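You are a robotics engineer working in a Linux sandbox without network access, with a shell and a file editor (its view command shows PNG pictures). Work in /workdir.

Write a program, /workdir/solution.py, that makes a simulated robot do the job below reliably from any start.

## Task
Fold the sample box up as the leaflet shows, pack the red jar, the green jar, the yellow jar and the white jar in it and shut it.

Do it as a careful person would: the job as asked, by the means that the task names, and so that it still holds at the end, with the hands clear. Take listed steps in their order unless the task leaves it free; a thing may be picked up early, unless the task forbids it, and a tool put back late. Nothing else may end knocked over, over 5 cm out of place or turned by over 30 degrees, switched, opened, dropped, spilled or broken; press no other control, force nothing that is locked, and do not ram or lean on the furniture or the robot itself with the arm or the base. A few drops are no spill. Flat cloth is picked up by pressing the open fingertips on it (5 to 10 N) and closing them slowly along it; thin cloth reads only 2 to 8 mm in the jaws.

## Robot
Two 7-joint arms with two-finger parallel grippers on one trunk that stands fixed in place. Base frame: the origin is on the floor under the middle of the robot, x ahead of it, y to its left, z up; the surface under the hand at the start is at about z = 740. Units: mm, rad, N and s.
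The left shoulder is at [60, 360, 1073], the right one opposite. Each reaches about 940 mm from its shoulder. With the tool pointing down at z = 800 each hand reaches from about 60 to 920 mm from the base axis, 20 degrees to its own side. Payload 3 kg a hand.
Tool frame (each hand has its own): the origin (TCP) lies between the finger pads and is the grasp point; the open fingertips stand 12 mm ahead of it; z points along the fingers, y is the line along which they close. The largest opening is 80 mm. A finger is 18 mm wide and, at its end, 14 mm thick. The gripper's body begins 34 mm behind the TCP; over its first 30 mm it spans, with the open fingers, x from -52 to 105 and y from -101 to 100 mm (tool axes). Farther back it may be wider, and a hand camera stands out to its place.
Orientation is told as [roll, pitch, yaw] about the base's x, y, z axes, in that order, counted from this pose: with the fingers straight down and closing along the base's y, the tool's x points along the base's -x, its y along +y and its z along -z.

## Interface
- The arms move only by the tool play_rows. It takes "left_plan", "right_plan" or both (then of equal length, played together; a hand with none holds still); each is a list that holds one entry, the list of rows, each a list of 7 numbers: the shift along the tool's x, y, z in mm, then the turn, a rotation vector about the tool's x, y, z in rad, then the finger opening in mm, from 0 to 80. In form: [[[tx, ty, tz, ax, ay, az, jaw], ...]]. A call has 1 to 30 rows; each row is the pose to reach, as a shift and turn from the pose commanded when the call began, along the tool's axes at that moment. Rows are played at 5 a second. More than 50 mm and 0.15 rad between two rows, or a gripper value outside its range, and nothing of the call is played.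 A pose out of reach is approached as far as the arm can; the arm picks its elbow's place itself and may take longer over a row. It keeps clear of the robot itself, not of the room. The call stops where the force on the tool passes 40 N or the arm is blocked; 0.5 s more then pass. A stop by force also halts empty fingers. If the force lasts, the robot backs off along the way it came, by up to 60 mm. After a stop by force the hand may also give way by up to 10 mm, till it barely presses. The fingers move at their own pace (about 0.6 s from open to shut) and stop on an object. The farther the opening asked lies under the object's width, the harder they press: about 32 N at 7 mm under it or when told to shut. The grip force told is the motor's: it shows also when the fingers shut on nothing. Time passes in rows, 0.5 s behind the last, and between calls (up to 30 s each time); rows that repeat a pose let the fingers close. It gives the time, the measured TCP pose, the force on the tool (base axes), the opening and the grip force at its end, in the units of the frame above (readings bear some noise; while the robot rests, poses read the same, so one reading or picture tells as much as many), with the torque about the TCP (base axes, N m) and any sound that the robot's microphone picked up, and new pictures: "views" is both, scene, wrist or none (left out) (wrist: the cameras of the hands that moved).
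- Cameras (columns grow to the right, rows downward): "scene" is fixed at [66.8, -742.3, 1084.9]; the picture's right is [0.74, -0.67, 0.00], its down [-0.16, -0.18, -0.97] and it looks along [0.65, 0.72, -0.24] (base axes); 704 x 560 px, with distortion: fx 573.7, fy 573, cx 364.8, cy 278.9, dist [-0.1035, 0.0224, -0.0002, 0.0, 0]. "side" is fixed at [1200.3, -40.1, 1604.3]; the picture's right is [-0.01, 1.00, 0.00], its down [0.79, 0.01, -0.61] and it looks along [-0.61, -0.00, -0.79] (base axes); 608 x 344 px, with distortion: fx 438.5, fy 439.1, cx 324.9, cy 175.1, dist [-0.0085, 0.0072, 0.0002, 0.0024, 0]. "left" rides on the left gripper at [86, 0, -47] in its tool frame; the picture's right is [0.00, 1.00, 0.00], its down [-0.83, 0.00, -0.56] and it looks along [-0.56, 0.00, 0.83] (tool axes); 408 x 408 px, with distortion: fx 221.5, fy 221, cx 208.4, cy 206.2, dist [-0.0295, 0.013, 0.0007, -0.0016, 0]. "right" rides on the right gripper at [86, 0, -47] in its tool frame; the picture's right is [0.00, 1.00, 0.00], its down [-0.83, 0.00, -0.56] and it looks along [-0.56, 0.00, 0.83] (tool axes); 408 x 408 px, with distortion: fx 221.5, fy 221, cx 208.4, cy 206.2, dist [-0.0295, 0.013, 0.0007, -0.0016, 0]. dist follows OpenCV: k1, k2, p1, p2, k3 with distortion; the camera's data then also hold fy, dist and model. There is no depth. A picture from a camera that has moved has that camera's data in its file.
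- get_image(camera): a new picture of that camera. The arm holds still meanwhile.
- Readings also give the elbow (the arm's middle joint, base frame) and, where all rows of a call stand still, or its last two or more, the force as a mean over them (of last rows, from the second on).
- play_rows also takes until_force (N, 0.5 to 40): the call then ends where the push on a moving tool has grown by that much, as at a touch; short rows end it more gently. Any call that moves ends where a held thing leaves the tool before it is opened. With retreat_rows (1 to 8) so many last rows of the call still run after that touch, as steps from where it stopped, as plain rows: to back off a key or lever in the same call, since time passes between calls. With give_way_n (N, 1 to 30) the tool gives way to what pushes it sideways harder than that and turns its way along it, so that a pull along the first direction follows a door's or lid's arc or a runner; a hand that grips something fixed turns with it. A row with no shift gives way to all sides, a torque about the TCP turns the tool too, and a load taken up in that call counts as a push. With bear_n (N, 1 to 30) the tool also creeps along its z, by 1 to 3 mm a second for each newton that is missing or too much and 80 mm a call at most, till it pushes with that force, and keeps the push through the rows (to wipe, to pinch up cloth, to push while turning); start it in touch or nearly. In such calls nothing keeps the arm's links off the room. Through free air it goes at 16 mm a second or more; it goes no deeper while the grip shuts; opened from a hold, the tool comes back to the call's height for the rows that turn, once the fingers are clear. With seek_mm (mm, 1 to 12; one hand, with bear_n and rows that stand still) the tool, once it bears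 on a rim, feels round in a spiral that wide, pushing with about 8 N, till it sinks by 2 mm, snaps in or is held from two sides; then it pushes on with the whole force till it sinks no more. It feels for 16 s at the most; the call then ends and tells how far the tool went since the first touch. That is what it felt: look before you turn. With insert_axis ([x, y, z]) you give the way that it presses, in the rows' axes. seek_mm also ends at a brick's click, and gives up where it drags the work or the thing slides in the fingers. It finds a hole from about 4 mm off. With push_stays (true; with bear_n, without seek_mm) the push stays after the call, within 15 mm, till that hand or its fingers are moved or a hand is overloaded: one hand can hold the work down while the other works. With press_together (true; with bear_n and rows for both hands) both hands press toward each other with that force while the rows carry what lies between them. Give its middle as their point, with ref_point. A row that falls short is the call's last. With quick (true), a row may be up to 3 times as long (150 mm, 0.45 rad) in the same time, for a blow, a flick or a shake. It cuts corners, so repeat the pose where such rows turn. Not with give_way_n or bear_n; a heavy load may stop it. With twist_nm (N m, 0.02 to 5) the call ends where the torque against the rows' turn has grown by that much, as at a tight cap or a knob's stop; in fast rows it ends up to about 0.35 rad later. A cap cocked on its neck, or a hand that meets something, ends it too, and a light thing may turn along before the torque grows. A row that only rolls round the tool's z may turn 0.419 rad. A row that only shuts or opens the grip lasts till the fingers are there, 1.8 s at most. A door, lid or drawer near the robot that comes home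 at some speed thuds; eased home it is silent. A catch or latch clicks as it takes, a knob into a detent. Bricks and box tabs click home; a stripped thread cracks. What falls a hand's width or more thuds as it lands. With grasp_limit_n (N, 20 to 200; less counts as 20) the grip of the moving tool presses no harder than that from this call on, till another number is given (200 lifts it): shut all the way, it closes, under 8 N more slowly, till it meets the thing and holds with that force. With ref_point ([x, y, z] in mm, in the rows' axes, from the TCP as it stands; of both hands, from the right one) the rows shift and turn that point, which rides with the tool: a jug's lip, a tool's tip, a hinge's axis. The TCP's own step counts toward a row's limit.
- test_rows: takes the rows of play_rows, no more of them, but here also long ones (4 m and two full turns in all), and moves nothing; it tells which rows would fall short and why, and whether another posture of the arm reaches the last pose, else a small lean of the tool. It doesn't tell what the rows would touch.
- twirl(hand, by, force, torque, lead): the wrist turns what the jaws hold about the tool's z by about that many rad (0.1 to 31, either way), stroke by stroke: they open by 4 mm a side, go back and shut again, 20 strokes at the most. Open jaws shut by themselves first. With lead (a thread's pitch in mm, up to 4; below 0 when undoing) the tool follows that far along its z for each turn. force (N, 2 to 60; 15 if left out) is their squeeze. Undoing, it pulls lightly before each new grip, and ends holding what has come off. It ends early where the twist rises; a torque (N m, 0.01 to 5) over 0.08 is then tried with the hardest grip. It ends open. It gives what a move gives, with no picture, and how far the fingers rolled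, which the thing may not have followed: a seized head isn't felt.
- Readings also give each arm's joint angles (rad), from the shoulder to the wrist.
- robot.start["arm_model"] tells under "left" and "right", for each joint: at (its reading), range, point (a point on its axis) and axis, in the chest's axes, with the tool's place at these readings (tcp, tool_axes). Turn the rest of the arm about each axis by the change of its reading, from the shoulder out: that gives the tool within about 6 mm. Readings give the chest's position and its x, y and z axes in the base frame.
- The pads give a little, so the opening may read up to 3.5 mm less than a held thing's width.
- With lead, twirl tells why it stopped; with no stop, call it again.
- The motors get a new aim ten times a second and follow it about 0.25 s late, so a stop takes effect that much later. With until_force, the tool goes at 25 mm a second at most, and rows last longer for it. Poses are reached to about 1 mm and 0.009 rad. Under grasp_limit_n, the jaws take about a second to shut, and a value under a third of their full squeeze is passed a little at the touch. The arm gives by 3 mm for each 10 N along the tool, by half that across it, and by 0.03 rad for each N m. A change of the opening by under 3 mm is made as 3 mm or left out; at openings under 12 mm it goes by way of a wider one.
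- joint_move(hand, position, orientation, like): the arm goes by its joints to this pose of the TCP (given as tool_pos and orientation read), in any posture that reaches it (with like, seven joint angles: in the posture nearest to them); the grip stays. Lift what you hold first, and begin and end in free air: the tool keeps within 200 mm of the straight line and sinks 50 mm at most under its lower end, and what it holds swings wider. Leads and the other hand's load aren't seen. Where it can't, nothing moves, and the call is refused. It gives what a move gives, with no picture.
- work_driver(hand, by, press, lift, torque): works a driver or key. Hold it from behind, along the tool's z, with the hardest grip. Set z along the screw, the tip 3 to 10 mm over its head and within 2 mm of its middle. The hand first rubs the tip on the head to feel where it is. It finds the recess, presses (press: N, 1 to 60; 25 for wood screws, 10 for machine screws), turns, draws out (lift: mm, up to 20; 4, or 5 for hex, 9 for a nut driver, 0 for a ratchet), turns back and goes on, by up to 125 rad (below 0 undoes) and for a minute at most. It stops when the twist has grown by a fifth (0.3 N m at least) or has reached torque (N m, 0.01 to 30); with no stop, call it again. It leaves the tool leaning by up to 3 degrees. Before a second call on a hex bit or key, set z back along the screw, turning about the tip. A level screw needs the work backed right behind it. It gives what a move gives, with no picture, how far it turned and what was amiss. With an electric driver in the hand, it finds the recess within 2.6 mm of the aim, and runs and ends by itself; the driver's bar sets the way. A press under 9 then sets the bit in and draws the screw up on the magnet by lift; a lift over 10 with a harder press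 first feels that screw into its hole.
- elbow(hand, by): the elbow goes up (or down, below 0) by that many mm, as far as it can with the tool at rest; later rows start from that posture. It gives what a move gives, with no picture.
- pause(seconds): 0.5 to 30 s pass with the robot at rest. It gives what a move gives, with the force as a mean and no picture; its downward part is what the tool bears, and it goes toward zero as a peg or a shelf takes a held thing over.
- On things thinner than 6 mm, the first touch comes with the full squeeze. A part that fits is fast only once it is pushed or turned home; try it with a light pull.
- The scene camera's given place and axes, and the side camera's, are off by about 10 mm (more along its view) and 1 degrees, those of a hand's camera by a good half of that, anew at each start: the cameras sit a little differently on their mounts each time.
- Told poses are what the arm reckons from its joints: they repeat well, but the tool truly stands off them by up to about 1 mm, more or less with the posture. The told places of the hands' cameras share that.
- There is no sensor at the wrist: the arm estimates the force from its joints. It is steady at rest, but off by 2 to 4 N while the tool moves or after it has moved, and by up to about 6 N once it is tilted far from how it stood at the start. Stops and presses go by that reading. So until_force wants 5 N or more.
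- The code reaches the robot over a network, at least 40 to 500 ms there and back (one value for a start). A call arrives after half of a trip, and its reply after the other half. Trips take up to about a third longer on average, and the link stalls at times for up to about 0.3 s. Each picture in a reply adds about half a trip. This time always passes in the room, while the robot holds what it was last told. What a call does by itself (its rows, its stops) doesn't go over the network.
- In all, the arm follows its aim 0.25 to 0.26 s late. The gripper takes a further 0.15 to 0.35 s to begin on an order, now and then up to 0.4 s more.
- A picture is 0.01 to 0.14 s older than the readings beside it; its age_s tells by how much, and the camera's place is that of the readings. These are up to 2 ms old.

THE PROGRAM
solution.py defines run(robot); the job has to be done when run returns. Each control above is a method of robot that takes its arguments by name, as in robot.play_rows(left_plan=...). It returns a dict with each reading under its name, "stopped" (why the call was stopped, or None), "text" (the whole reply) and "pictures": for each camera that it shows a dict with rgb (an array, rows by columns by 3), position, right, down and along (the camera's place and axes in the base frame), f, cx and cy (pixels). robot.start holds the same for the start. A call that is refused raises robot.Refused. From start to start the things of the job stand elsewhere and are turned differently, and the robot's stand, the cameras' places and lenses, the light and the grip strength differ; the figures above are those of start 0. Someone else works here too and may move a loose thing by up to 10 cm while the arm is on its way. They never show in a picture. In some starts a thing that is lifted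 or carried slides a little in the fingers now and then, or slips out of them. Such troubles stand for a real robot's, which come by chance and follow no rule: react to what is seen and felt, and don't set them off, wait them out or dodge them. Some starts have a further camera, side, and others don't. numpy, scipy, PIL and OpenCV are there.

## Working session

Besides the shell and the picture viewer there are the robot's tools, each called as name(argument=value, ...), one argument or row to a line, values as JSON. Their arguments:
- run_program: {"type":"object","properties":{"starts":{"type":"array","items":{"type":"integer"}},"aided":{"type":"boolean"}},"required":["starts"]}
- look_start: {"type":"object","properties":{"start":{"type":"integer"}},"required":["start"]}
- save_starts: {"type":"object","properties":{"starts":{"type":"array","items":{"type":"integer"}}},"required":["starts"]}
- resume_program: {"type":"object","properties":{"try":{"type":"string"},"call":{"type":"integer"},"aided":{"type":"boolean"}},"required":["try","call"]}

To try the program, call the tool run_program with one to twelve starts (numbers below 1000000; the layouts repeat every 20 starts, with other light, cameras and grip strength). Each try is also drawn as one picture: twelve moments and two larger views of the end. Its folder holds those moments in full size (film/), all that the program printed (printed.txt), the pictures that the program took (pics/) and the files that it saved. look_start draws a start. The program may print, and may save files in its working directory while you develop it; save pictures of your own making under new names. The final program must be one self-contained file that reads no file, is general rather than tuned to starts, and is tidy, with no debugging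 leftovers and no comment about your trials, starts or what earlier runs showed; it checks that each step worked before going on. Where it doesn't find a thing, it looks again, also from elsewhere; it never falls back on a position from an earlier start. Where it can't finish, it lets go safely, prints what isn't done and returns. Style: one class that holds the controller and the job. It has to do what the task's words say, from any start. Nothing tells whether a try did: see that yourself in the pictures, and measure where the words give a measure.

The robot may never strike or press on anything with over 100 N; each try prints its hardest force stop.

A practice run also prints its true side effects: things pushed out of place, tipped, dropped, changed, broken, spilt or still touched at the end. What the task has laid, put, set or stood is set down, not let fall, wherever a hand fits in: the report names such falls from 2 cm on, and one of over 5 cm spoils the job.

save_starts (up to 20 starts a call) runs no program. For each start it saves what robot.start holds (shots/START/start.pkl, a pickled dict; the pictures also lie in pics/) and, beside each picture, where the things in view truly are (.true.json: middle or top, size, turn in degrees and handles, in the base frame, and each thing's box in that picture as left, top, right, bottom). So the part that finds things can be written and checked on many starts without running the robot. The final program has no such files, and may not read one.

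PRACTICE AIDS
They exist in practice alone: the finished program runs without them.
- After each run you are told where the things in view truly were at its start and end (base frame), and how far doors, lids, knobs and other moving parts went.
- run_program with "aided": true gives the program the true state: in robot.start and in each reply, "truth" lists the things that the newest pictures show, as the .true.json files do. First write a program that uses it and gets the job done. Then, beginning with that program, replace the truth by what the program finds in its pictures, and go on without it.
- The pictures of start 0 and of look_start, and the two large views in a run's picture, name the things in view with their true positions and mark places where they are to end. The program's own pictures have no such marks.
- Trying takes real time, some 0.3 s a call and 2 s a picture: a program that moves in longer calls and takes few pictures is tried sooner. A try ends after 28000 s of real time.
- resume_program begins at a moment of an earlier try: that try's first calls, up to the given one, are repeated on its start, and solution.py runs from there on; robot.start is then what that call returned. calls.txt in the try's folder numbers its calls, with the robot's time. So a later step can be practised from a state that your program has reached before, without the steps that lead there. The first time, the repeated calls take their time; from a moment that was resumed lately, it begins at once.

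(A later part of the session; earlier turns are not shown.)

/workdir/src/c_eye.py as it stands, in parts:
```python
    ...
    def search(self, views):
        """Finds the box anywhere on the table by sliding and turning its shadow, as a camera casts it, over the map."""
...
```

```bash
cd /workdir; cut -c1-160 runs/053*/log.txt | head -50
```

```text
[0 720s] == pack the green jar 
[2 722s]   there green 136 True 0.39 (-2.0,-1.5) (-1.0,-0.1,0.0)
[4 724s]   there green 136 True 0.42 (-1.0,-0.5) (-1.0,-0.1,0.0)
[4 724s]   STAND green (459,226) (-1.0,-0.1,0.0)
[16 754s]   there green 135 True 0.88 (0.0,0.0) 
[21 765s]   set green (489,-125)
[35 796s] look q0.93 (520,-99,180) err(-1.2,-0.1)y0.4
[37 799s]   there red 203 True 0.91 (0.0,-0.5) 
[37 799s]   there green 203 True 0.92 (-0.5,-2.0) 
[37 799s] == pack the yellow jar 
[39 803s]   there yellow 135 True 0.95 (-0.7,0.3) 
[44 813s]   set yellow (552,-77)
[56 840s] look q0.94 (520,-99,180) err(-1.2,0.0)y0.4
[58 843s]   there red 202 True 0.92 (0.0,-1.0) 
[58 843s]   there green 202 True 0.92 (-0.3,-2.3) 
[58 843s]   there yellow 202 True 0.94 (-0.5,0.0) 
[58 843s] == pack the white jar 
[60 848s]   there white 135 True 0.98 (-1.0,0.0) 
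[65 858s]   set white (488,-77)
[77 885s] look q0.92 (520,-99,180) err(-1.3,-0.1)y0.4
[79 887s]   there red 203 True 0.93 (0.0,-1.0) 
[79 887s]   there green 203 True 0.91 (-0.5,-2.0) 
[79 887s]   there yellow 203 True 0.94 (0.0,0.0) 
[79 887s]   there white 203 True 0.98 (-2.0,-0.5) 
[79 887s] == shut the lid 
[116 973s] look q0.96 (520,-96,181) err(-0.7,-0.3)y0.9 bac=85/88 lid=91/92
[116 973s] end
```

```bash
cd /workdir; dev/mk
```

```text
(no output)
```

run_program(
  starts=[15,18,19,8,23,25],
  aided=true,
)

```text
start 15: the program ran to its end; ended at 971 s after 443 calls; force stops 0; side effects: none; picture: runs/054_start15/film.png
truly, at the start (base frame, mm): sample box middle [579.0, -238.0, 741.0], turned -180.0 degrees; red jar middle [521.0, 209.0, 755.0], turned 123.0 degrees; sample box inside top [579.0, -240.0, 743.0], turned -180.0 degrees; green jar middle [452.0, 32.0, 755.0], turned 45.0 degrees; yellow jar middle [689.0, 45.0, 755.0], turned -128.0 degrees; white jar middle [623.0, 246.0, 755.0], turned -38.0 degrees; sample box left side middle [692.0, -237.0, 741.0], turned to -0.0 degrees (shut 90.0, open 0.0); sample box left back ear middle [693.0, -340.0, 741.0], turned to 0.0 degrees (shut 90.0, open 0.0); sample box left front ear middle [691.0, -135.0, 741.0], turned to -0.0 degrees (shut 90.0, open 0.0); sample box back wall middle [580.0, -341.0, 741.0], turned to -0.0 degrees (shut 90.0, open 0.0); sample box front wall middle [578.0, -135.0, 741.0], turned to -0.0 degrees (shut 90.0, open 0.0); sample box wall top middle [578.0, -105.0, 741.0], turned to -0.0 degrees (shut 90.0, open 0.0); box leaflet middle [889.0, -340.0, 873.0], turned -101.0 degrees; sample box inner wall middle [577.0, -75.0, 741.0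], turned to -0.0 degrees (shut 90.0, open 0.0); sample box right side middle [466.0, -239.0, 741.0], turned to -0.0 degrees (shut 90.0, open 0.0); sample box left lid wing middle [683.0, -442.0, 741.0], turned to 0.0 degrees (shut 90.0, open 0.0)
truly, at the end (base frame, mm): sample box middle [522.0, -113.0, 741.0], turned 180.0 degrees; red jar middle [553.0, -139.0, 758.0], turned 112.0 degrees; sample box inside top [522.0, -114.0, 743.0], turned 180.0 degrees; green jar middle [491.0, -139.0, 758.0], turned 34.0 degrees; yellow jar middle [554.0, -91.0, 758.0], turned -139.0 degrees; white jar middle [489.0, -90.0, 758.0], turned -50.0 degrees; sample box wall top middle [522.0, -39.0, 795.0], turned to 89.1 degrees (shut 90.0, open 0.0); sample box lid flap middle [522.0, -48.0, 778.0], turned to 89.2 degrees (shut 90.0, open 0.0); sample box front wall middle [522.0, -36.0, 768.0], turned to 89.5 degrees (shut 90.0, open 0.0); sample box inner wall middle [522.0, -43.0, 768.0], turned to 90.1 degrees (shut 90.0, open 0.0); sample box lid middle [522.0, -120.0, 797.0], turned to 90.2 degrees (shut 90.0, open 0.0); sample box right front ear middle [465.0, -39.0, 768.0], turned to 89.6 degrees (shut 90.0, open 0.0); sample box left front ear middle [580.0, -40.0, 768.0], turned to 89.6 degrees (shut 90.0, open 0.0); sample box right lid wing middle [441.0, -115.0, 777.0], turned to 92.3 degrees (shut 90.0, open 0.0); sample box left lid wing middle [603.0, -117.0, 777.0], turned to 92.9 degrees (shut 90.0, open 0.0); sample box right side middle [435.0, -112.0, 768.0], turned to 89.1 degrees (shut 90.0, open 0.0)
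truly, parts that move: sample box left side turns from 90 (shut) to 0 (open) degrees: -0 at the start, -0 to 135.5 on the way, 89.1 at the end; sample box left back ear turns from 90 (shut) to 0 (open) degrees: 0 at the start, -1.4 to 146.1 on the way, 89.4 at the end; sample box left front ear turns from 90 (shut) to 0 (open) degrees: -0 at the start, -1.3 to 145.7 on the way, 89.6 at the end; sample box back wall turns from 90 (shut) to 0 (open) degrees: -0 at the start, -2.2 to 90.5 on the way, 87.5 at the end; sample box front wall turns from 90 (shut) to 0 (open) degrees: -0 at the start, -0.8 to 91 on the way, 89.5 at the end; sample box wall top turns from 90 (shut) to 0 (open) degrees: -0 at the start, -0.4 to 96.6 on the way, 89.1 at the end; sample box inner wall turns from 90 (shut) to 0 (open) degrees: -0 at the start, -0.1 to 109.8 on the way, 90.1 at the end; sample box right side turns from 90 (shut) to 0 (open) degrees: -0 at the start, -0 to 131.6 on the way, 89.1 at the end
The box is folded, packed and shut.

start 18: the program ran to its end; ended at 906 s after 484 calls; force stops 1, the hardest at 40 N; side effects: none; picture: runs/054_start18/film.png
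truly, at the start (base frame, mm): sample box middle [508.0, -195.0, 741.0], turned -166.0 degrees; red jar middle [603.0, 18.0, 755.0], turned 92.0 degrees; sample box inside top [508.0, -197.0, 743.0], turned -166.0 degrees; green jar middle [465.0, 111.0, 755.0], turned 153.0 degrees; yellow jar middle [397.0, 77.0, 755.0], turned -147.0 degrees; white jar middle [544.0, 174.0, 755.0], turned -174.0 degrees; sample box left back ear middle [642.0, -267.0, 741.0], turned to 0.0 degrees (shut 90.0, open 0.0); sample box left side middle [618.0, -168.0, 741.0], turned to -0.0 degrees (shut 90.0, open 0.0); box leaflet middle [867.0, -216.0, 873.0], turned -105.0 degrees; sample box back wall middle [533.0, -295.0, 741.0], turned to -0.0 degrees (shut 90.0, open 0.0); sample box left lid wing middle [657.0, -369.0, 741.0], turned to 0.0 degrees (shut 90.0, open 0.0); sample box lid middle [557.0, -390.0, 741.0], turned to 0.0 degrees (shut 90.0, open 0.0); sample box left front ear middle [593.0, -68.0, 741.0], turned to -0.0 degrees (shut 90.0, open 0.0); sample box front wall middle [483.0, -95.0, 741.0], turned to -0.0 degrees (shut 90.0, open 0.0); sample box right back ear middle [423.0, -322.0, 741.0], turned to 0.0 degrees (shut 90.0, open 0.0); sample box inner wall middle [469.0, -37.0, 741.0], turned to -0.0 degrees (shut 90.0, open 0.0)
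truly, at the end (base frame, mm): sample box middle [522.0, -113.0, 741.0], turned -179.0 degrees; red jar middle [555.0, -139.0, 758.0], turned 82.0 degrees; sample box inside top [523.0, -115.0, 743.0], turned -179.0 degrees; green jar middle [493.0, -139.0, 758.0], turned 163.0 degrees; yellow jar middle [554.0, -91.0, 758.0], turned -157.0 degrees; white jar middle [491.0, -91.0, 758.0], turned 177.0 degrees; sample box wall top middle [521.0, -40.0, 795.0], turned to 88.6 degrees (shut 90.0, open 0.0); sample box lid flap middle [521.0, -48.0, 772.0], turned to 87.3 degrees (shut 90.0, open 0.0); sample box front wall middle [521.0, -36.0, 768.0], turned to 89.5 degrees (shut 90.0, open 0.0); sample box inner wall middle [521.0, -44.0, 769.0], turned to 90.6 degrees (shut 90.0, open 0.0); sample box right front ear middle [464.0, -41.0, 768.0], turned to 89.6 degrees (shut 90.0, open 0.0); sample box left front ear middle [579.0, -39.0, 768.0], turned to 89.6 degrees (shut 90.0, open 0.0); sample box lid middle [523.0, -120.0, 794.0], turned to 92.4 degrees (shut 90.0, open 0.0); sample box left lid wing middle [603.0, -116.0, 774.0], turned to 93.3 degrees (shut 90.0, open 0.0); sample box right lid wing middle [441.0, -118.0, 774.0], turned to 91.7 degrees (shut 90.0, open 0.0); sample box right side middle [436.0, -115.0, 768.0], turned to 89.3 degrees (shut 90.0, open 0.0)
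truly, parts that move: sample box left back ear turns from 90 (shut) to 0 (open) degrees: 0 at the start, 0 to 148 on the way, 89.5 at the end; sample box left side turns from 90 (shut) to 0 (open) degrees: -0 at the start, -0 to 133.4 on the way, 89.1 at the end; sample box back wall turns from 90 (shut) to 0 (open) degrees: -0 at the start, -1.3 to 90.5 on the way, 87.6 at the end; sample box left lid wing turns from 90 (shut) to 0 (open) degrees: 0 at the start, 0 to 158.4 on the way, 93.3 at the end; sample box lid turns from 90 (shut) to 0 (open) degrees: 0 at the start, -0.3 to 92.4 on the way, 92.4 at the end; sample box left front ear turns from 90 (shut) to 0 (open) degrees: -0 at the start, -0 to 144.4 on the way, 89.6 at the end; sample box front wall turns from 90 (shut) to 0 (open) degrees: -0 at the start, -0.7 to 91.1 on the way, 89.5 at the end; sample box right back ear turns from 90 (shut) to 0 (open) degrees: 0 at the start, 0 to 149.8 on the way, 89.5 at the end
The box is folded, packed and shut.

start 19: the program ran to its end; ended at 927 s after 440 calls; force stops 0; side effects: none; picture: runs/054_start19/film.png
truly, at the start (base frame, mm): sample box middle [477.0, -69.0, 741.0], turned -172.0 degrees; red jar middle [452.0, 228.0, 755.0], turned -72.0 degrees; sample box inside top [478.0, -71.0, 743.0], turned -172.0 degrees; green jar middle [672.0, 105.0, 755.0], turned 103.0 degrees; yellow jar middle [520.0, 205.0, 755.0], turned -167.0 degrees; white jar middle [558.0, 311.0, 755.0], turned -156.0 degrees; sample box back wall middle [491.0, -171.0, 741.0], turned to -0.0 degrees (shut 90.0, open 0.0); sample box front wall middle [464.0, 34.0, 741.0], turned to -0.0 degrees (shut 90.0, open 0.0); sample box left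 side middle [590.0, -54.0, 741.0], turned to -0.0 degrees (shut 90.0, open 0.0); sample box right side middle [365.0, -84.0, 741.0], turned to -0.0 degrees (shut 90.0, open 0.0); sample box wall top middle [460.0, 63.0, 741.0], turned to -0.0 degrees (shut 90.0, open 0.0); sample box left back ear middle [603.0, -156.0, 741.0], turned to 0.0 degrees (shut 90.0, open 0.0); sample box right back ear middle [379.0, -185.0, 741.0], turned to 0.0 degrees (shut 90.0, open 0.0); sample box left front ear middle [576.0, 48.0, 741.0], turned to -0.0 degrees (shut 90.0, open 0.0); sample box right front ear middle [352.0, 18.0, 741.0], turned to -0.0 degrees (shut 90.0, open 0.0); sample box inner wall middle [456.0, 92.0, 741.0], turned to -0.0 degrees (shut 90.0, open 0.0)
truly, at the end (base frame, mm): sample box middle [522.0, -117.0, 741.0], turned -180.0 degrees; red jar middle [555.0, -144.0, 758.0], turned -93.0 degrees; sample box inside top [522.0, -118.0, 743.0], turned -180.0 degrees; yellow jar middle [555.0, -95.0, 758.0], turned -177.0 degrees; white jar middle [490.0, -94.0, 758.0], turned -166.0 degrees; sample box wall top middle [522.0, -43.0, 795.0], turned to 88.7 degrees (shut 90.0, open 0.0); sample box lid flap middle [522.0, -51.0, 774.0], turned to 88.0 degrees (shut 90.0, open 0.0); sample box front wall middle [522.0, -40.0, 768.0], turned to 89.5 degrees (shut 90.0, open 0.0); sample box inner wall middle [522.0, -47.0, 769.0], turned to 90.5 degrees (shut 90.0, open 0.0); sample box left front ear middle [579.0, -43.0, 768.0], turned to 89.6 degrees (shut 90.0, open 0.0); sample box lid middle [522.0, -124.0, 795.0], turned to 91.7 degrees (shut 90.0, open 0.0); sample box right front ear middle [464.0, -43.0, 768.0], turned to 89.6 degrees (shut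 90.0, open 0.0); sample box left lid wing middle [603.0, -120.0, 775.0], turned to 93.1 degrees (shut 90.0, open 0.0); sample box right lid wing middle [440.0, -120.0, 775.0], turned to 91.5 degrees (shut 90.0, open 0.0); sample box left side middle [609.0, -117.0, 768.0], turned to 89.2 degrees (shut 90.0, open 0.0); sample box right side middle [435.0, -117.0, 768.0], turned to 89.2 degrees (shut 90.0, open 0.0)
truly, parts that move: sample box back wall turns from 90 (shut) to 0 (open) degrees: -0 at the start, -1.9 to 90.5 on the way, 87.6 at the end; sample box front wall turns from 90 (shut) to 0 (open) degrees: -0 at the start, -0.2 to 91.1 on the way, 89.5 at the end; sample box left side turns from 90 (shut) to 0 (open) degrees: -0 at the start, -0 to 134.8 on the way, 89.2 at the end; sample box right side turns from 90 (shut) to 0 (open) degrees: -0 at the start, -0 to 133.7 on the way, 89.2 at the end; sample box wall top turns from 90 (shut) to 0 (open) degrees: -0 at the start, -0.4 to 96.1 on the way, 88.7 at the end; sample box left back ear turns from 90 (shut) to 0 (open) degrees: 0 at the start, -0.6 to 147.5 on the way, 89.5 at the end; sample box right back ear turns from 90 (shut) to 0 (open) degrees: 0 at the start, 0 to 147 on the way, 89.5 at the end; sample box left front ear turns from 90 (shut) to 0 (open) degrees: -0 at the start, -0.6 to 146.3 on the way, 89.6 at the end
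pack the green jar: the green jar slipped from the fingers
The box is folded, packed and shut.

start 8: the program ran to its end; ended at 941 s after 464 calls; force stops 1, the hardest at 40 N; side effects: none; picture: runs/054_start8/film.png
truly, at the start (base frame, mm): sample box middle [532.0, -40.0, 741.0], turned 149.0 degrees; red jar middle [452.0, 312.0, 755.0], turned -53.0 degrees; sample box inside top [532.0, -41.0, 743.0], turned 149.0 degrees; green jar middle [606.0, 278.0, 755.0], turned -173.0 degrees; yellow jar middle [457.0, 221.0, 755.0], turned -6.0 degrees; white jar middle [380.0, 245.0, 755.0], turned -45.0 degrees; sample box left back ear middle [576.0, -186.0, 741.0], turned to 0.0 degrees (shut 90.0, open 0.0); sample box left side middle [629.0, -98.0, 741.0], turned to -0.0 degrees (shut 90.0, open 0.0); sample box back wall middle [479.0, -128.0, 741.0], turned to -0.0 degrees (shut 90.0, open 0.0); sample box left lid wing middle [514.0, -267.0, 741.0], turned to 0.0 degrees (shut 90.0, open 0.0); box leaflet middle [831.0, -70.0, 873.0], turned -89.0 degrees; sample box lid middle [428.0, -212.0, 741.0], turned to -0.0 degrees (shut 90.0, open 0.0); sample box left front ear middle [682.0, -10.0, 741.0], turned to -0.0 degrees (shut 90.0, open 0.0); sample box front wall middle [586.0, 49.0, 741.0], turned to -0.0 degrees (shut 90.0, open 0.0); sample box right back ear middle [383.0, -69.0, 741.0], turned to 0.0 degrees (shut 90.0, open 0.0); sample box right front ear middle [489.0, 107.0, 741.0], turned to -0.0 degrees (shut 90.0, open 0.0)
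truly, at the end (base frame, mm): sample box middle [503.0, -55.0, 741.0], turned 180.0 degrees; red jar middle [533.0, -82.0, 758.0], turned -63.0 degrees; sample box inside top [503.0, -57.0, 743.0], turned 180.0 degrees; green jar middle [469.0, -82.0, 758.0], turned 176.0 degrees; yellow jar middle [533.0, -34.0, 758.0], turned -15.0 degrees; white jar middle [470.0, -33.0, 758.0], turned -55.0 degrees; sample box wall top middle [503.0, 18.0, 795.0], turned to 89.0 degrees (shut 90.0, open 0.0); sample box lid flap middle [503.0, 10.0, 772.0], turned to 87.3 degrees (shut 90.0, open 0.0); sample box front wall middle [503.0, 21.0, 768.0], turned to 89.5 degrees (shut 90.0, open 0.0); sample box inner wall middle [503.0, 14.0, 768.0], turned to 90.2 degrees (shut 90.0, open 0.0); sample box right front ear middle [446.0, 18.0, 768.0], turned to 89.6 degrees (shut 90.0, open 0.0); sample box left front ear middle [561.0, 18.0, 768.0], turned to 89.6 degrees (shut 90.0, open 0.0); sample box lid middle [503.0, -63.0, 794.0], turned to 92.4 degrees (shut 90.0, open 0.0); sample box right lid wing middle [422.0, -59.0, 774.0], turned to 92.6 degrees (shut 90.0, open 0.0); sample box left lid wing middle [585.0, -59.0, 774.0], turned to 90.8 degrees (shut 90.0, open 0.0); sample box right side middle [416.0, -55.0, 768.0], turned to 89.3 degrees (shut 90.0, open 0.0)
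truly, parts that move: sample box left back ear turns from 90 (shut) to 0 (open) degrees: 0 at the start, 0 to 147.5 on the way, 89.4 at the end; sample box left side turns from 90 (shut) to 0 (open) degrees: -0 at the start, -0 to 133.9 on the way, 89.1 at the end; sample box back wall turns from 90 (shut) to 0 (open) degrees: -0 at the start, -0.5 to 90.5 on the way, 87.6 at the end; sample box left lid wing turns from 90 (shut) to 0 (open) degrees: 0 at the start, 0 to 153.5 on the way, 90.8 at the end; sample box lid turns from 90 (shut) to 0 (open) degrees: -0 at the start, -0.2 to 92.4 on the way, 92.4 at the end; sample box left front ear turns from 90 (shut) to 0 (open) degrees: -0 at the start, -0 to 146.8 on the way, 89.6 at the end; sample box front wall turns from 90 (shut) to 0 (open) degrees: -0 at the start, -0.9 to 91 on the way, 89.5 at the end; sample box right back ear turns from 90 (shut) to 0 (open) degrees: 0 at the start, 0 to 147.5 on the way, 89.4 at the end
The box is folded, packed and shut.

start 23: the program ran to its end; ended at 1128 s after 530 calls; force stops 1, the hardest at 40 N; side effects: none; picture: runs/054_start23/film.png
truly, at the start (base frame, mm): sample box middle [497.0, -64.0, 741.0], turned 164.0 degrees; red jar middle [572.0, 203.0, 755.0], turned -39.0 degrees; sample box inside top [496.0, -65.0, 743.0], turned 164.0 degrees; green jar middle [516.0, 294.0, 755.0], turned -117.0 degrees; yellow jar middle [471.0, 183.0, 755.0], turned -175.0 degrees; white jar middle [586.0, 378.0, 755.0], turned 42.0 degrees; box leaflet middle [814.0, -120.0, 873.0], turned -100.0 degrees; sample box left side middle [605.0, -96.0, 741.0], turned to -0.0 degrees (shut 90.0, open 0.0); sample box left back ear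 middle [576.0, -194.0, 741.0], turned to 0.0 degrees (shut 90.0, open 0.0); sample box left front ear middle [634.0, 3.0, 741.0], turned to -0.0 degrees (shut 90.0, open 0.0); sample box left lid wing middle [537.0, -289.0, 741.0], turned to 0.0 degrees (shut 90.0, open 0.0); sample box back wall middle [468.0, -163.0, 741.0], turned to -0.0 degrees (shut 90.0, open 0.0); sample box front wall middle [526.0, 35.0, 741.0], turned to -0.0 degrees (shut 90.0, open 0.0); sample box wall top middle [534.0, 64.0, 741.0], turned to -0.0 degrees (shut 90.0, open 0.0); sample box lid middle [440.0, -257.0, 741.0], turned to 0.0 degrees (shut 90.0, open 0.0); sample box inner wall middle [543.0, 92.0, 741.0], turned to -0.0 degrees (shut 90.0, open 0.0)
truly, at the end (base frame, mm): sample box middle [511.0, -83.0, 741.0], turned -180.0 degrees; red jar middle [545.0, -109.0, 758.0], turned -49.0 degrees; sample box inside top [511.0, -85.0, 743.0], turned -180.0 degrees; green jar middle [480.0, -109.0, 758.0], turned -126.0 degrees; yellow jar middle [544.0, -60.0, 758.0], turned 176.0 degrees; white jar middle [480.0, -60.0, 758.0], turned 32.0 degrees; sample box wall top middle [511.0, -10.0, 794.0], turned to 91.2 degrees (shut 90.0, open 0.0); sample box lid flap middle [511.0, -18.0, 776.0], turned to 88.6 degrees (shut 90.0, open 0.0); sample box front wall middle [511.0, -6.0, 768.0], turned to 89.5 degrees (shut 90.0, open 0.0); sample box inner wall middle [511.0, -14.0, 768.0], turned to 88.0 degrees (shut 90.0, open 0.0); sample box lid middle [511.0, -90.0, 796.0], turned to 91.0 degrees (shut 90.0, open 0.0); sample box left front ear middle [569.0, -10.0, 768.0], turned to 89.6 degrees (shut 90.0, open 0.0); sample box right front ear middle [454.0, -10.0,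 768.0], turned to 89.6 degrees (shut 90.0, open 0.0); sample box left lid wing middle [592.0, -86.0, 776.0], turned to 92.8 degrees (shut 90.0, open 0.0); sample box right lid wing middle [430.0, -87.0, 776.0], turned to 91.6 degrees (shut 90.0, open 0.0); sample box left side middle [598.0, -83.0, 768.0], turned to 89.3 degrees (shut 90.0, open 0.0)
truly, parts that move: sample box left side turns from 90 (shut) to 0 (open) degrees: -0 at the start, -0 to 135 on the way, 89.3 at the end; sample box left back ear turns from 90 (shut) to 0 (open) degrees: 0 at the start, -0.9 to 146.5 on the way, 89.4 at the end; sample box left front ear turns from 90 (shut) to 0 (open) degrees: -0 at the start, -0.7 to 146.9 on the way, 89.6 at the end; sample box left lid wing turns from 90 (shut) to 0 (open) degrees: 0 at the start, 0 to 157.6 on the way, 92.8 at the end; sample box back wall turns from 90 (shut) to 0 (open) degrees: -0 at the start, -0.5 to 90.5 on the way, 87.5 at the end; sample box front wall turns from 90 (shut) to 0 (open) degrees: -0 at the start, -1 to 90.9 on the way, 89.5 at the end; sample box wall top turns from 90 (shut) to 0 (open) degrees: -0 at the start, -0.4 to 96.1 on the way, 91.2 at the end; sample box lid turns from 90 (shut) to 0 (open) degrees: 0 at the start, -0.2 to 91 on the way, 91 at the end
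The box is folded, packed and shut.

start 25: the program ran to its end; ended at 1061 s after 538 calls; force stops 4, the hardest at 40 N; side effects: none; picture: runs/054_start25/film.png
truly, at the start (base frame, mm): sample box middle [590.0, -44.0, 741.0], turned 177.0 degrees; red jar middle [525.0, 190.0, 755.0], turned 154.0 degrees; sample box inside top [590.0, -45.0, 743.0], turned 177.0 degrees; green jar middle [535.0, 294.0, 755.0], turned 66.0 degrees; yellow jar middle [401.0, 87.0, 755.0], turned 113.0 degrees; white jar middle [440.0, 187.0, 755.0], turned 74.0 degrees; sample box right side middle [477.0, -38.0, 741.0], turned to -0.0 degrees (shut 90.0, open 0.0); sample box right back ear middle [472.0, -140.0, 741.0], turned to 0.0 degrees (shut 90.0, open 0.0); sample box right front ear middle [482.0, 64.0, 741.0], turned to -0.0 degrees (shut 90.0, open 0.0); sample box back wall middle [585.0, -147.0, 741.0], turned to -0.0 degrees (shut 90.0, open 0.0); sample box front wall middle [595.0, 59.0, 741.0], turned to -0.0 degrees (shut 90.0, open 0.0); sample box right lid wing middle [477.0, -243.0, 741.0], turned to 0.0 degrees (shut 90.0, open 0.0); sample box wall top middle [597.0, 89.0, 741.0], turned to -0.0 degrees (shut 90.0, open 0.0); sample box lid middle [580.0, -245.0, 741.0], turned to 0.0 degrees (shut 90.0, open 0.0); sample box inner wall middle [598.0, 119.0, 741.0], turned to -0.0 degrees (shut 90.0, open 0.0); sample box left side middle [703.0, -50.0, 741.0], turned to -0.0 degrees (shut 90.0, open 0.0)
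truly, at the end (base frame, mm): sample box middle [524.0, -114.0, 741.0], turned -179.0 degrees; red jar middle [557.0, -140.0, 758.0], turned 145.0 degrees; sample box inside top [524.0, -116.0, 743.0], turned -179.0 degrees; green jar middle [493.0, -141.0, 758.0], turned 58.0 degrees; yellow jar middle [554.0, -91.0, 758.0], turned 104.0 degrees; white jar middle [492.0, -92.0, 758.0], turned 33.0 degrees; sample box wall top middle [523.0, -41.0, 795.0], turned to 90.0 degrees (shut 90.0, open 0.0); sample box lid flap middle [523.0, -49.0, 774.0], turned to 87.8 degrees (shut 90.0, open 0.0); sample box front wall middle [523.0, -37.0, 768.0], turned to 89.5 degrees (shut 90.0, open 0.0); sample box inner wall middle [523.0, -45.0, 768.0], turned to 89.2 degrees (shut 90.0, open 0.0); sample box left front ear middle [581.0, -40.0, 768.0], turned to 89.6 degrees (shut 90.0, open 0.0); sample box lid middle [524.0, -122.0, 795.0], turned to 91.8 degrees (shut 90.0, open 0.0); sample box right front ear middle [466.0, -42.0, 768.0], turned to 89.6 degrees (shut 90.0, open 0.0); sample box right lid wing middle [443.0, -119.0, 775.0], turned to 93.1 degrees (shut 90.0, open 0.0); sample box left lid wing middle [606.0, -117.0, 775.0], turned to 90.8 degrees (shut 90.0, open 0.0); sample box left side middle [611.0, -113.0, 768.0], turned to 89.2 degrees (shut 90.0, open 0.0)
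truly, parts that move: sample box right side turns from 90 (shut) to 0 (open) degrees: -0 at the start, -0 to 134.3 on the way, 89.2 at the end; sample box right back ear turns from 90 (shut) to 0 (open) degrees: 0 at the start, -0.1 to 146.6 on the way, 89.4 at the end; sample box right front ear turns from 90 (shut) to 0 (open) degrees: -0 at the start, -0.1 to 145.7 on the way, 89.6 at the end; sample box back wall turns from 90 (shut) to 0 (open) degrees: -0 at the start, -0.9 to 90.5 on the way, 87.6 at the end; sample box front wall turns from 90 (shut) to 0 (open) degrees: -0 at the start, -0.3 to 90.8 on the way, 89.5 at the end; sample box right lid wing turns from 90 (shut) to 0 (open) degrees: 0 at the start, 0 to 157.8 on the way, 93.1 at the end; sample box wall top turns from 90 (shut) to 0 (open) degrees: -0 at the start, -0.4 to 97 on the way, 90 at the end; sample box lid turns from 90 (shut) to 0 (open) degrees: 0 at the start, -0.2 to 91.8 on the way, 91.8 at the end
pack the white jar: the white jar slipped from the fingers
The box is folded, packed and shut.
```

```bash
cd /workdir; dev/S | grep -v '^ *$' | cut -c1-420
```

```text
## 054_start15 qmin 0.85 err [ 0.4 -1.1 -0.4] max [1.2 1.7 0.7]
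    q0.97 (578,-238,180) edge 404 jars r(1,-1) g(1,-1) y(-1,-1) w(0,-1) green >(520,-205,180) *click, click* >(520,-117,180) fla=70/74; red green yellow white bac=86/88 lid=91/90; END 443 970s
## 054_start18 qmin 0.94 err [-0.1 -0.7 -0.1] max [0.6 1.2 0.6]
    q0.98 (508,-194,194) edge 352 jars r(-1,-0) g(-1,-2) y(0,-0) w(-2,-1) red >(520,-205,180) >(520,-205,180) 
  [48] stop play<slide<slide<make_room stopped in row 5 (left hand): the force on the tool passed its limit at 40 N (
    >(489,-205,180) >(520,-205,180) nbe=84/88; *click, click* >(490,-140,180) >(520,-117,180) red green yellow white bac=85/88 lid=90/92; END 484 905s
## 054_start19 qmin 0.87 err [-0.7 -0.7  0. ] max [1.  0.9 0.5]
    q0.98 (478,-69,187) edge 352 jars r(2,0) g(1,-0) y(0,-1) w(2,-0) >(520,-160,180) *click, click* >(520,-117,180) fla=68/73; red green 
  [332] stop play<set_down<set_down stopped in row 6 (left hand): the held thing left the tool; the commanded pose is 
  [332] TROUBLE the green jar slipped from the fingers
  [340] AGAIN pack the green jar 1: green yellow white bac=86/88 lid=91/92; END 440 926s
## 054_start23 qmin 0.81 err [-0.4  0.6  0.2] max [1.7 1.1 0.6]
    q0.96 (497,-64,164) edge 352 jars r(-2,-1) g(-2,-1) y(-2,-2) w(-2,-1) >(514,-84,180) 
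  [38] stop play<touch<find_edge stopped in row 9 (right hand): the force on the tool passed its limit at 40 N (the r
  [56] AGAIN lift the near side 1: >(514,-84,180) >(453,-85,180) >(453,-87,180) >(514,-88,180) nfe=80/86; *click, click* >(450,-92,180) >(450,-88,180) >(514,-90,180) red green yellow {red 202 True 0.88 (0.0,-3.0)} white {red 203 True 0.88 (0.0,-3.0)} bac=85/88 lid=90/91; END 530 1127s
## 054_start25 qmin 0.9 err [-0.4 -1.6  0.2] max [1.2 2.2 0.6]
    q0.90 (590,-42,177) edge 348 jars r(-2,2) g(-1,2) y(-1,0) w(-1,2) >(520,-178,180) 
  [37] stop play<touch<find_edge stopped in row 5 (right hand): the force on the tool passed its limit at 40 N (the r
  [47] stop play<bend<crease stopped in row 6 (left hand): the force on the tool passed its limit at 40 N (the readin
  [56] AGAIN lift the near side 1: 
  [67] stop play<find_edge<lift_edge stopped in row 8 (right hand): the force on the tool passed its limit at 40 N (t
    >(473,-178,180) >(520,-182,180) fbe=84/88; *click, click* >(478,-148,180) >(520,-117,180) 
  [325] stop play<touch<find_edge stopped in row 3 (right hand): the force on the tool passed its limit at 40 N (the r
  [342] AGAIN fold the near wing 1: red green yellow white 
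  [470] stop play<set_down<set_down stopped in row 5 (left hand): the held thing left the tool; the commanded pose is 
  [470] TROUBLE the white jar slipped from the fingers
  [478] AGAIN pack the white jar 1: white bac=85/88 lid=91/92; END 538 1061s
## 054_start8 qmin 0.86 err [-0.4 -0.9 -0.1] max [1.  1.7 0.5]
    q0.98 (533,-39,149) edge 352 jars r(1,0) g(0,1) y(2,2) w(2,1) >(520,-55,180) >(520,-56,180) 
  [48] stop play<touch<find_edge stopped in row 13 (left hand): the force on the tool passed its limit at 40 N (the r
    >(489,-56,180) >(520,-58,180) nfe=90/86; *click, click* >(502,-60,180) fla=69/73; red green yellow white bac=85/88 lid=91/92; END 464 940s
```

```bash
cd /workdir; for r in 054_start23:38 054_start25:37 054_start25:67 054_start25:325 054_start8:48; do n=${r#*:}; echo $r; sed -n "$((n-3)),$((n+4))p" runs/${r%:*}/trace.txt | sed -E 's/play_rows play<//; s/<lift_edge//; s/stopped in //; s/the force on the tool//' | cut -c1-165; done; python3 - <<'E'
import glob,re
for d in sorted(glob.glob('runs/054*')):
    L=open(d+'/trace.txt').read().splitlines(); o=''
    for i,l in enumerate(L):
        if 'touch<find_edge' in l and 'touch<' not in L[i-1]:
            h='L' if 'w0' in l.split(' R(')[0] else 'R'
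            z=lambda l:re.search(h+r'\(([^)]*)\)',l).group(1).split(',')
            o+=f" {h}{float(z(l)[0]):.0f},{float(z(l)[1]):.0f}:{z(L[i-1])[2]}>{z(l)[2]}{'!' if 'limit' in l or 'limit' in L[i-1] else ''}"
    print(d[5:],o)
E
```

```text
054_start23:38
35 59.5 settle<find_edge L(-0.3,-53.8,16.7)F(5,-0,22)w80q0.4 R(161.8,48.9,33.4)F(-1,1,-1)w0q0.7  
36 61.1 settle<find_edge L(-0.4,-53.8,16.7)F(5,-1,23)w80q0.4 R(161.7,48.8,16.3)F(-0,1,0)w0q0.7  
37 63.2 find_edge L(-0.4,-53.8,16.7)F(4,-1,22)w80q0.4 R(162.2,48.9,14.4)F(0,1,0)w0q0.7  
38 65.7 touch<find_edge L(-0.3,-53.9,17.1)F(-0,2,4)w80q0.4 R(154.3,49.2,14.2)F(1,2,-0)w6q0.7 row 9 (right hand):  passed its limit at 40 N (the reading 
39 67.5 press L(-0.6,-54.0,16.7)F(5,-2,21)w80q0.4 R(153.8,49.2,14.4)F(-0,1,-1)w0q0.7  
40 69.7 touch<find_edge L(-1.6,-53.2,16.8)F(4,-0,21)w80q0.4 R(146.9,49.3,14.2)F(4,2,1)w0q0.6  
41 71.2 lift_edge<crease L(-2.7,-53.4,16.8)F(1,-2,22)w80q0.4 R(144.4,50.2,14.1)F(7,5,1)w0q0.6  
42 77.6 lift_edge<crease L(-4.5,-53.6,16.9)F(-2,-2,22)w80q0.4 R(132.5,50.2,42.5)F(8,4,1)w0q0.5  
054_start25:37
34 51.4 settle<find_edge L(-1.1,-53.2,16.5)F(6,-5,21)w80q0.3 R(162.4,48.9,34.7)F(1,-1,1)w0q0.4  
35 54.1 settle<find_edge L(-1.2,-53.1,16.5)F(6,-6,21)w80q0.3 R(162.6,48.8,16.2)F(1,-0,-0)w0q0.7  
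36 56.0 find_edge L(-1.2,-53.1,16.5)F(6,-5,23)w80q0.3 R(161.7,48.0,14.3)F(2,-1,0)w0q0.7  
37 57.6 touch<find_edge L(-1.7,-53.1,17.0)F(1,-1,2)w80q0.3 R(157.5,48.4,14.0)F(3,-1,-1)w10q0.7 row 5 (right hand):  passed its limit at 40 N (the reading 
38 59.3 press L(-2.1,-52.5,16.3)F(7,-6,22)w80q0.3 R(157.7,48.2,14.0)F(3,-1,-1)w0q0.7  
39 60.6 lift_edge<crease L(-2.2,-52.5,16.3)F(6,-5,21)w80q0.3 R(153.4,48.5,13.9)F(3,-1,1)w0q0.7  
40 66.8 lift_edge<crease L(-2.3,-52.3,16.4)F(5,-5,22)w80q0.3 R(141.2,47.9,42.8)F(2,1,0)w0q0.5  
41 68.1 lift_edge<crease L(-2.4,-52.3,16.4)F(5,-5,22)w80q0.3 R(163.6,48.6,46.9)F(2,-1,-0)w0q0.6  
054_start25:67
64 104.8 crease<start_side L(-1.2,-52.3,16.8)F(6,-5,21)w80q0.4 R(150.6,58.1,95.4)F(2,1,1)w0q0.5  
65 106.2 settle<find_edge L(-1.4,-52.1,16.8)F(6,-5,22)w80q0.4 R(162.8,49.5,32.8)F(2,-1,1)w0q0.6  
66 107.7 settle<find_edge L(-1.4,-52.0,16.8)F(6,-5,22)w80q0.4 R(161.7,47.9,17.0)F(1,-1,0)w0q0.6  
67 110.3 find_edge L(-1.3,-52.7,17.2)F(3,-1,0)w80q0.4 R(162.0,49.6,14.6)F(1,-0,1)w0q0.6 row 8 (right hand):  passed its limit at 40 N (the reading 
68 112.0 press L(-2.1,-51.3,16.5)F(7,-6,22)w80q0.4 R(162.2,49.2,14.1)F(1,0,1)w0q0.6  
69 112.8 find_edge L(-2.1,-51.3,16.5)F(6,-6,22)w80q0.4 R(162.2,49.2,14.1)F(1,0,1)w0q0.6  
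70 116.2 touch<find_edge L(-2.9,-50.9,16.6)F(4,-4,23)w80q0.4 R(151.2,49.5,14.5)F(3,1,-0)w0q0.6 row 13 (right hand):  changed by as much as was asked; the 
71 117.7 touch<find_edge L(-3.4,-50.8,16.6)F(3,-4,23)w80q0.4 R(150.1,49.9,14.5)F(3,2,-1)w0q0.6 row 5 (right hand):  changed by as much as was asked; the  
054_start25:325
322 611.4 settle<find_edge L(-0.5,158.3,16.8)F(7,-5,22)w50q0.4 R(150.3,238.5,35.2)F(2,1,0)w0q0.3  
323 613.1 settle<find_edge L(-0.6,158.3,16.8)F(6,-5,22)w50q0.4 R(149.1,238.4,16.8)F(2,1,1)w0q0.4  
324 614.8 find_edge L(-0.6,158.3,16.8)F(6,-5,23)w50q0.4 R(150.0,238.8,15.0)F(2,-0,1)w0q0.4  
325 616.0 touch<find_edge L(-0.5,158.1,17.2)F(3,-0,2)w50q0.4 R(147.4,238.8,14.8)F(0,-0,2)w9q0.4 row 3 (right hand):  passed its limit at 40 N (the reading 
326 617.7 press L(-2.0,159.3,16.7)F(7,-6,23)w50q0.4 R(147.8,238.4,14.7)F(2,-1,0)w0q0.4  
327 619.0 lift_edge<crease L(-2.0,159.3,16.7)F(6,-5,23)w50q0.4 R(143.4,238.2,15.0)F(1,-0,-0)w0q0.4  
328 625.2 lift_edge<crease L(-2.1,159.4,16.7)F(6,-5,23)w50q0.4 R(132.6,238.7,38.7)F(2,-2,1)w0q0.3  
329 626.5 lift_edge<crease L(-2.1,159.5,16.7)F(6,-5,23)w50q0.4 R(154.9,238.5,42.3)F(1,-2,-1)w0q0.3  
054_start8:48
45 65.1 settle<find_edge L(-1.6,-53.3,17.0)F(6,-5,22)w80q0.4 R(161.1,48.6,34.6)F(-0,0,1)w0q0.5  
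46 66.8 settle<find_edge L(-1.7,-53.3,17.0)F(6,-5,22)w80q0.4 R(161.7,48.7,15.7)F(1,-0,0)w0q0.6  
47 68.3 find_edge L(-1.7,-53.3,17.0)F(5,-5,22)w80q0.4 R(162.1,48.7,14.9)F(-1,-0,0)w0q0.6  
48 71.5 touch<find_edge L(-3.1,-53.8,17.3)F(-0,-1,2)w80q0.4 R(151.2,48.6,14.6)F(-0,0,0)w0q0.5 row 13 (left hand):  passed its limit at 40 N (the reading 
49 73.2 press L(-3.1,-53.8,17.0)F(6,-4,21)w80q0.4 R(151.7,48.5,14.8)F(-0,0,0)w0q0.5  
50 74.5 lift_edge<crease L(-3.9,-53.9,16.9)F(4,-4,21)w80q0.4 R(149.2,49.3,14.7)F(6,1,1)w0q0.5  
51 80.8 lift_edge<crease L(-6.1,-53.8,17.2)F(-1,-4,22)w80q0.4 R(137.1,49.8,42.6)F(9,3,-0)w0q0.4  
52 82.3 lift_edge<crease L(-6.1,-53.8,17.2)F(-0,-5,22)w80q0.4 R(156.4,48.5,47.7)F(-0,-1,1)w0q0.5  
054_start15  R150,48:14.2>14.6 R-152,50:14.7>14.7 L49,-211:13.1>12.6 R-142,239:15.4>15.4 R139,239:15.1>15.3 R-0,332:13.4>13.0
054_start18  R151,49:14.6>14.7 R-153,49:15.0>15.6 L48,-201:12.5>12.4 R-141,239:15.5>15.5 R138,238:15.7>16.0 R-1,332:13.7>13.7
054_start19  R150,49:15.0>14.9 R-153,49:13.9>14.5 L47,-201:13.0>12.6 R-142,239:15.0>15.4 R139,239:15.5>15.7 R-0,332:12.3>12.8
054_start23  R154,49:14.4>14.2! R147,49:14.4>14.2 R-162,48:14.1>14.1 L48,-201:13.3>13.8 R-140,239:15.2>14.8 R138,239:15.5>15.3 R0,330:12.5>13.4
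054_start25  R158,48:14.3>14.0! R151,50:14.1>14.5 R-151,49:14.6>15.5 L47,-202:12.6>12.3 R-139,238:15.5>15.8 R147,239:15.0>14.8! R140,240:14.8>15.1 R-0,332:13.3>13.3
054_start8  R151,49:14.9>14.6! R-152,49:14.4>14.6 L48,-202:13.1>12.6 R-140,238:14.6>15.1 R140,239:15.0>15.5 R-0,332:13.4>13.6
```

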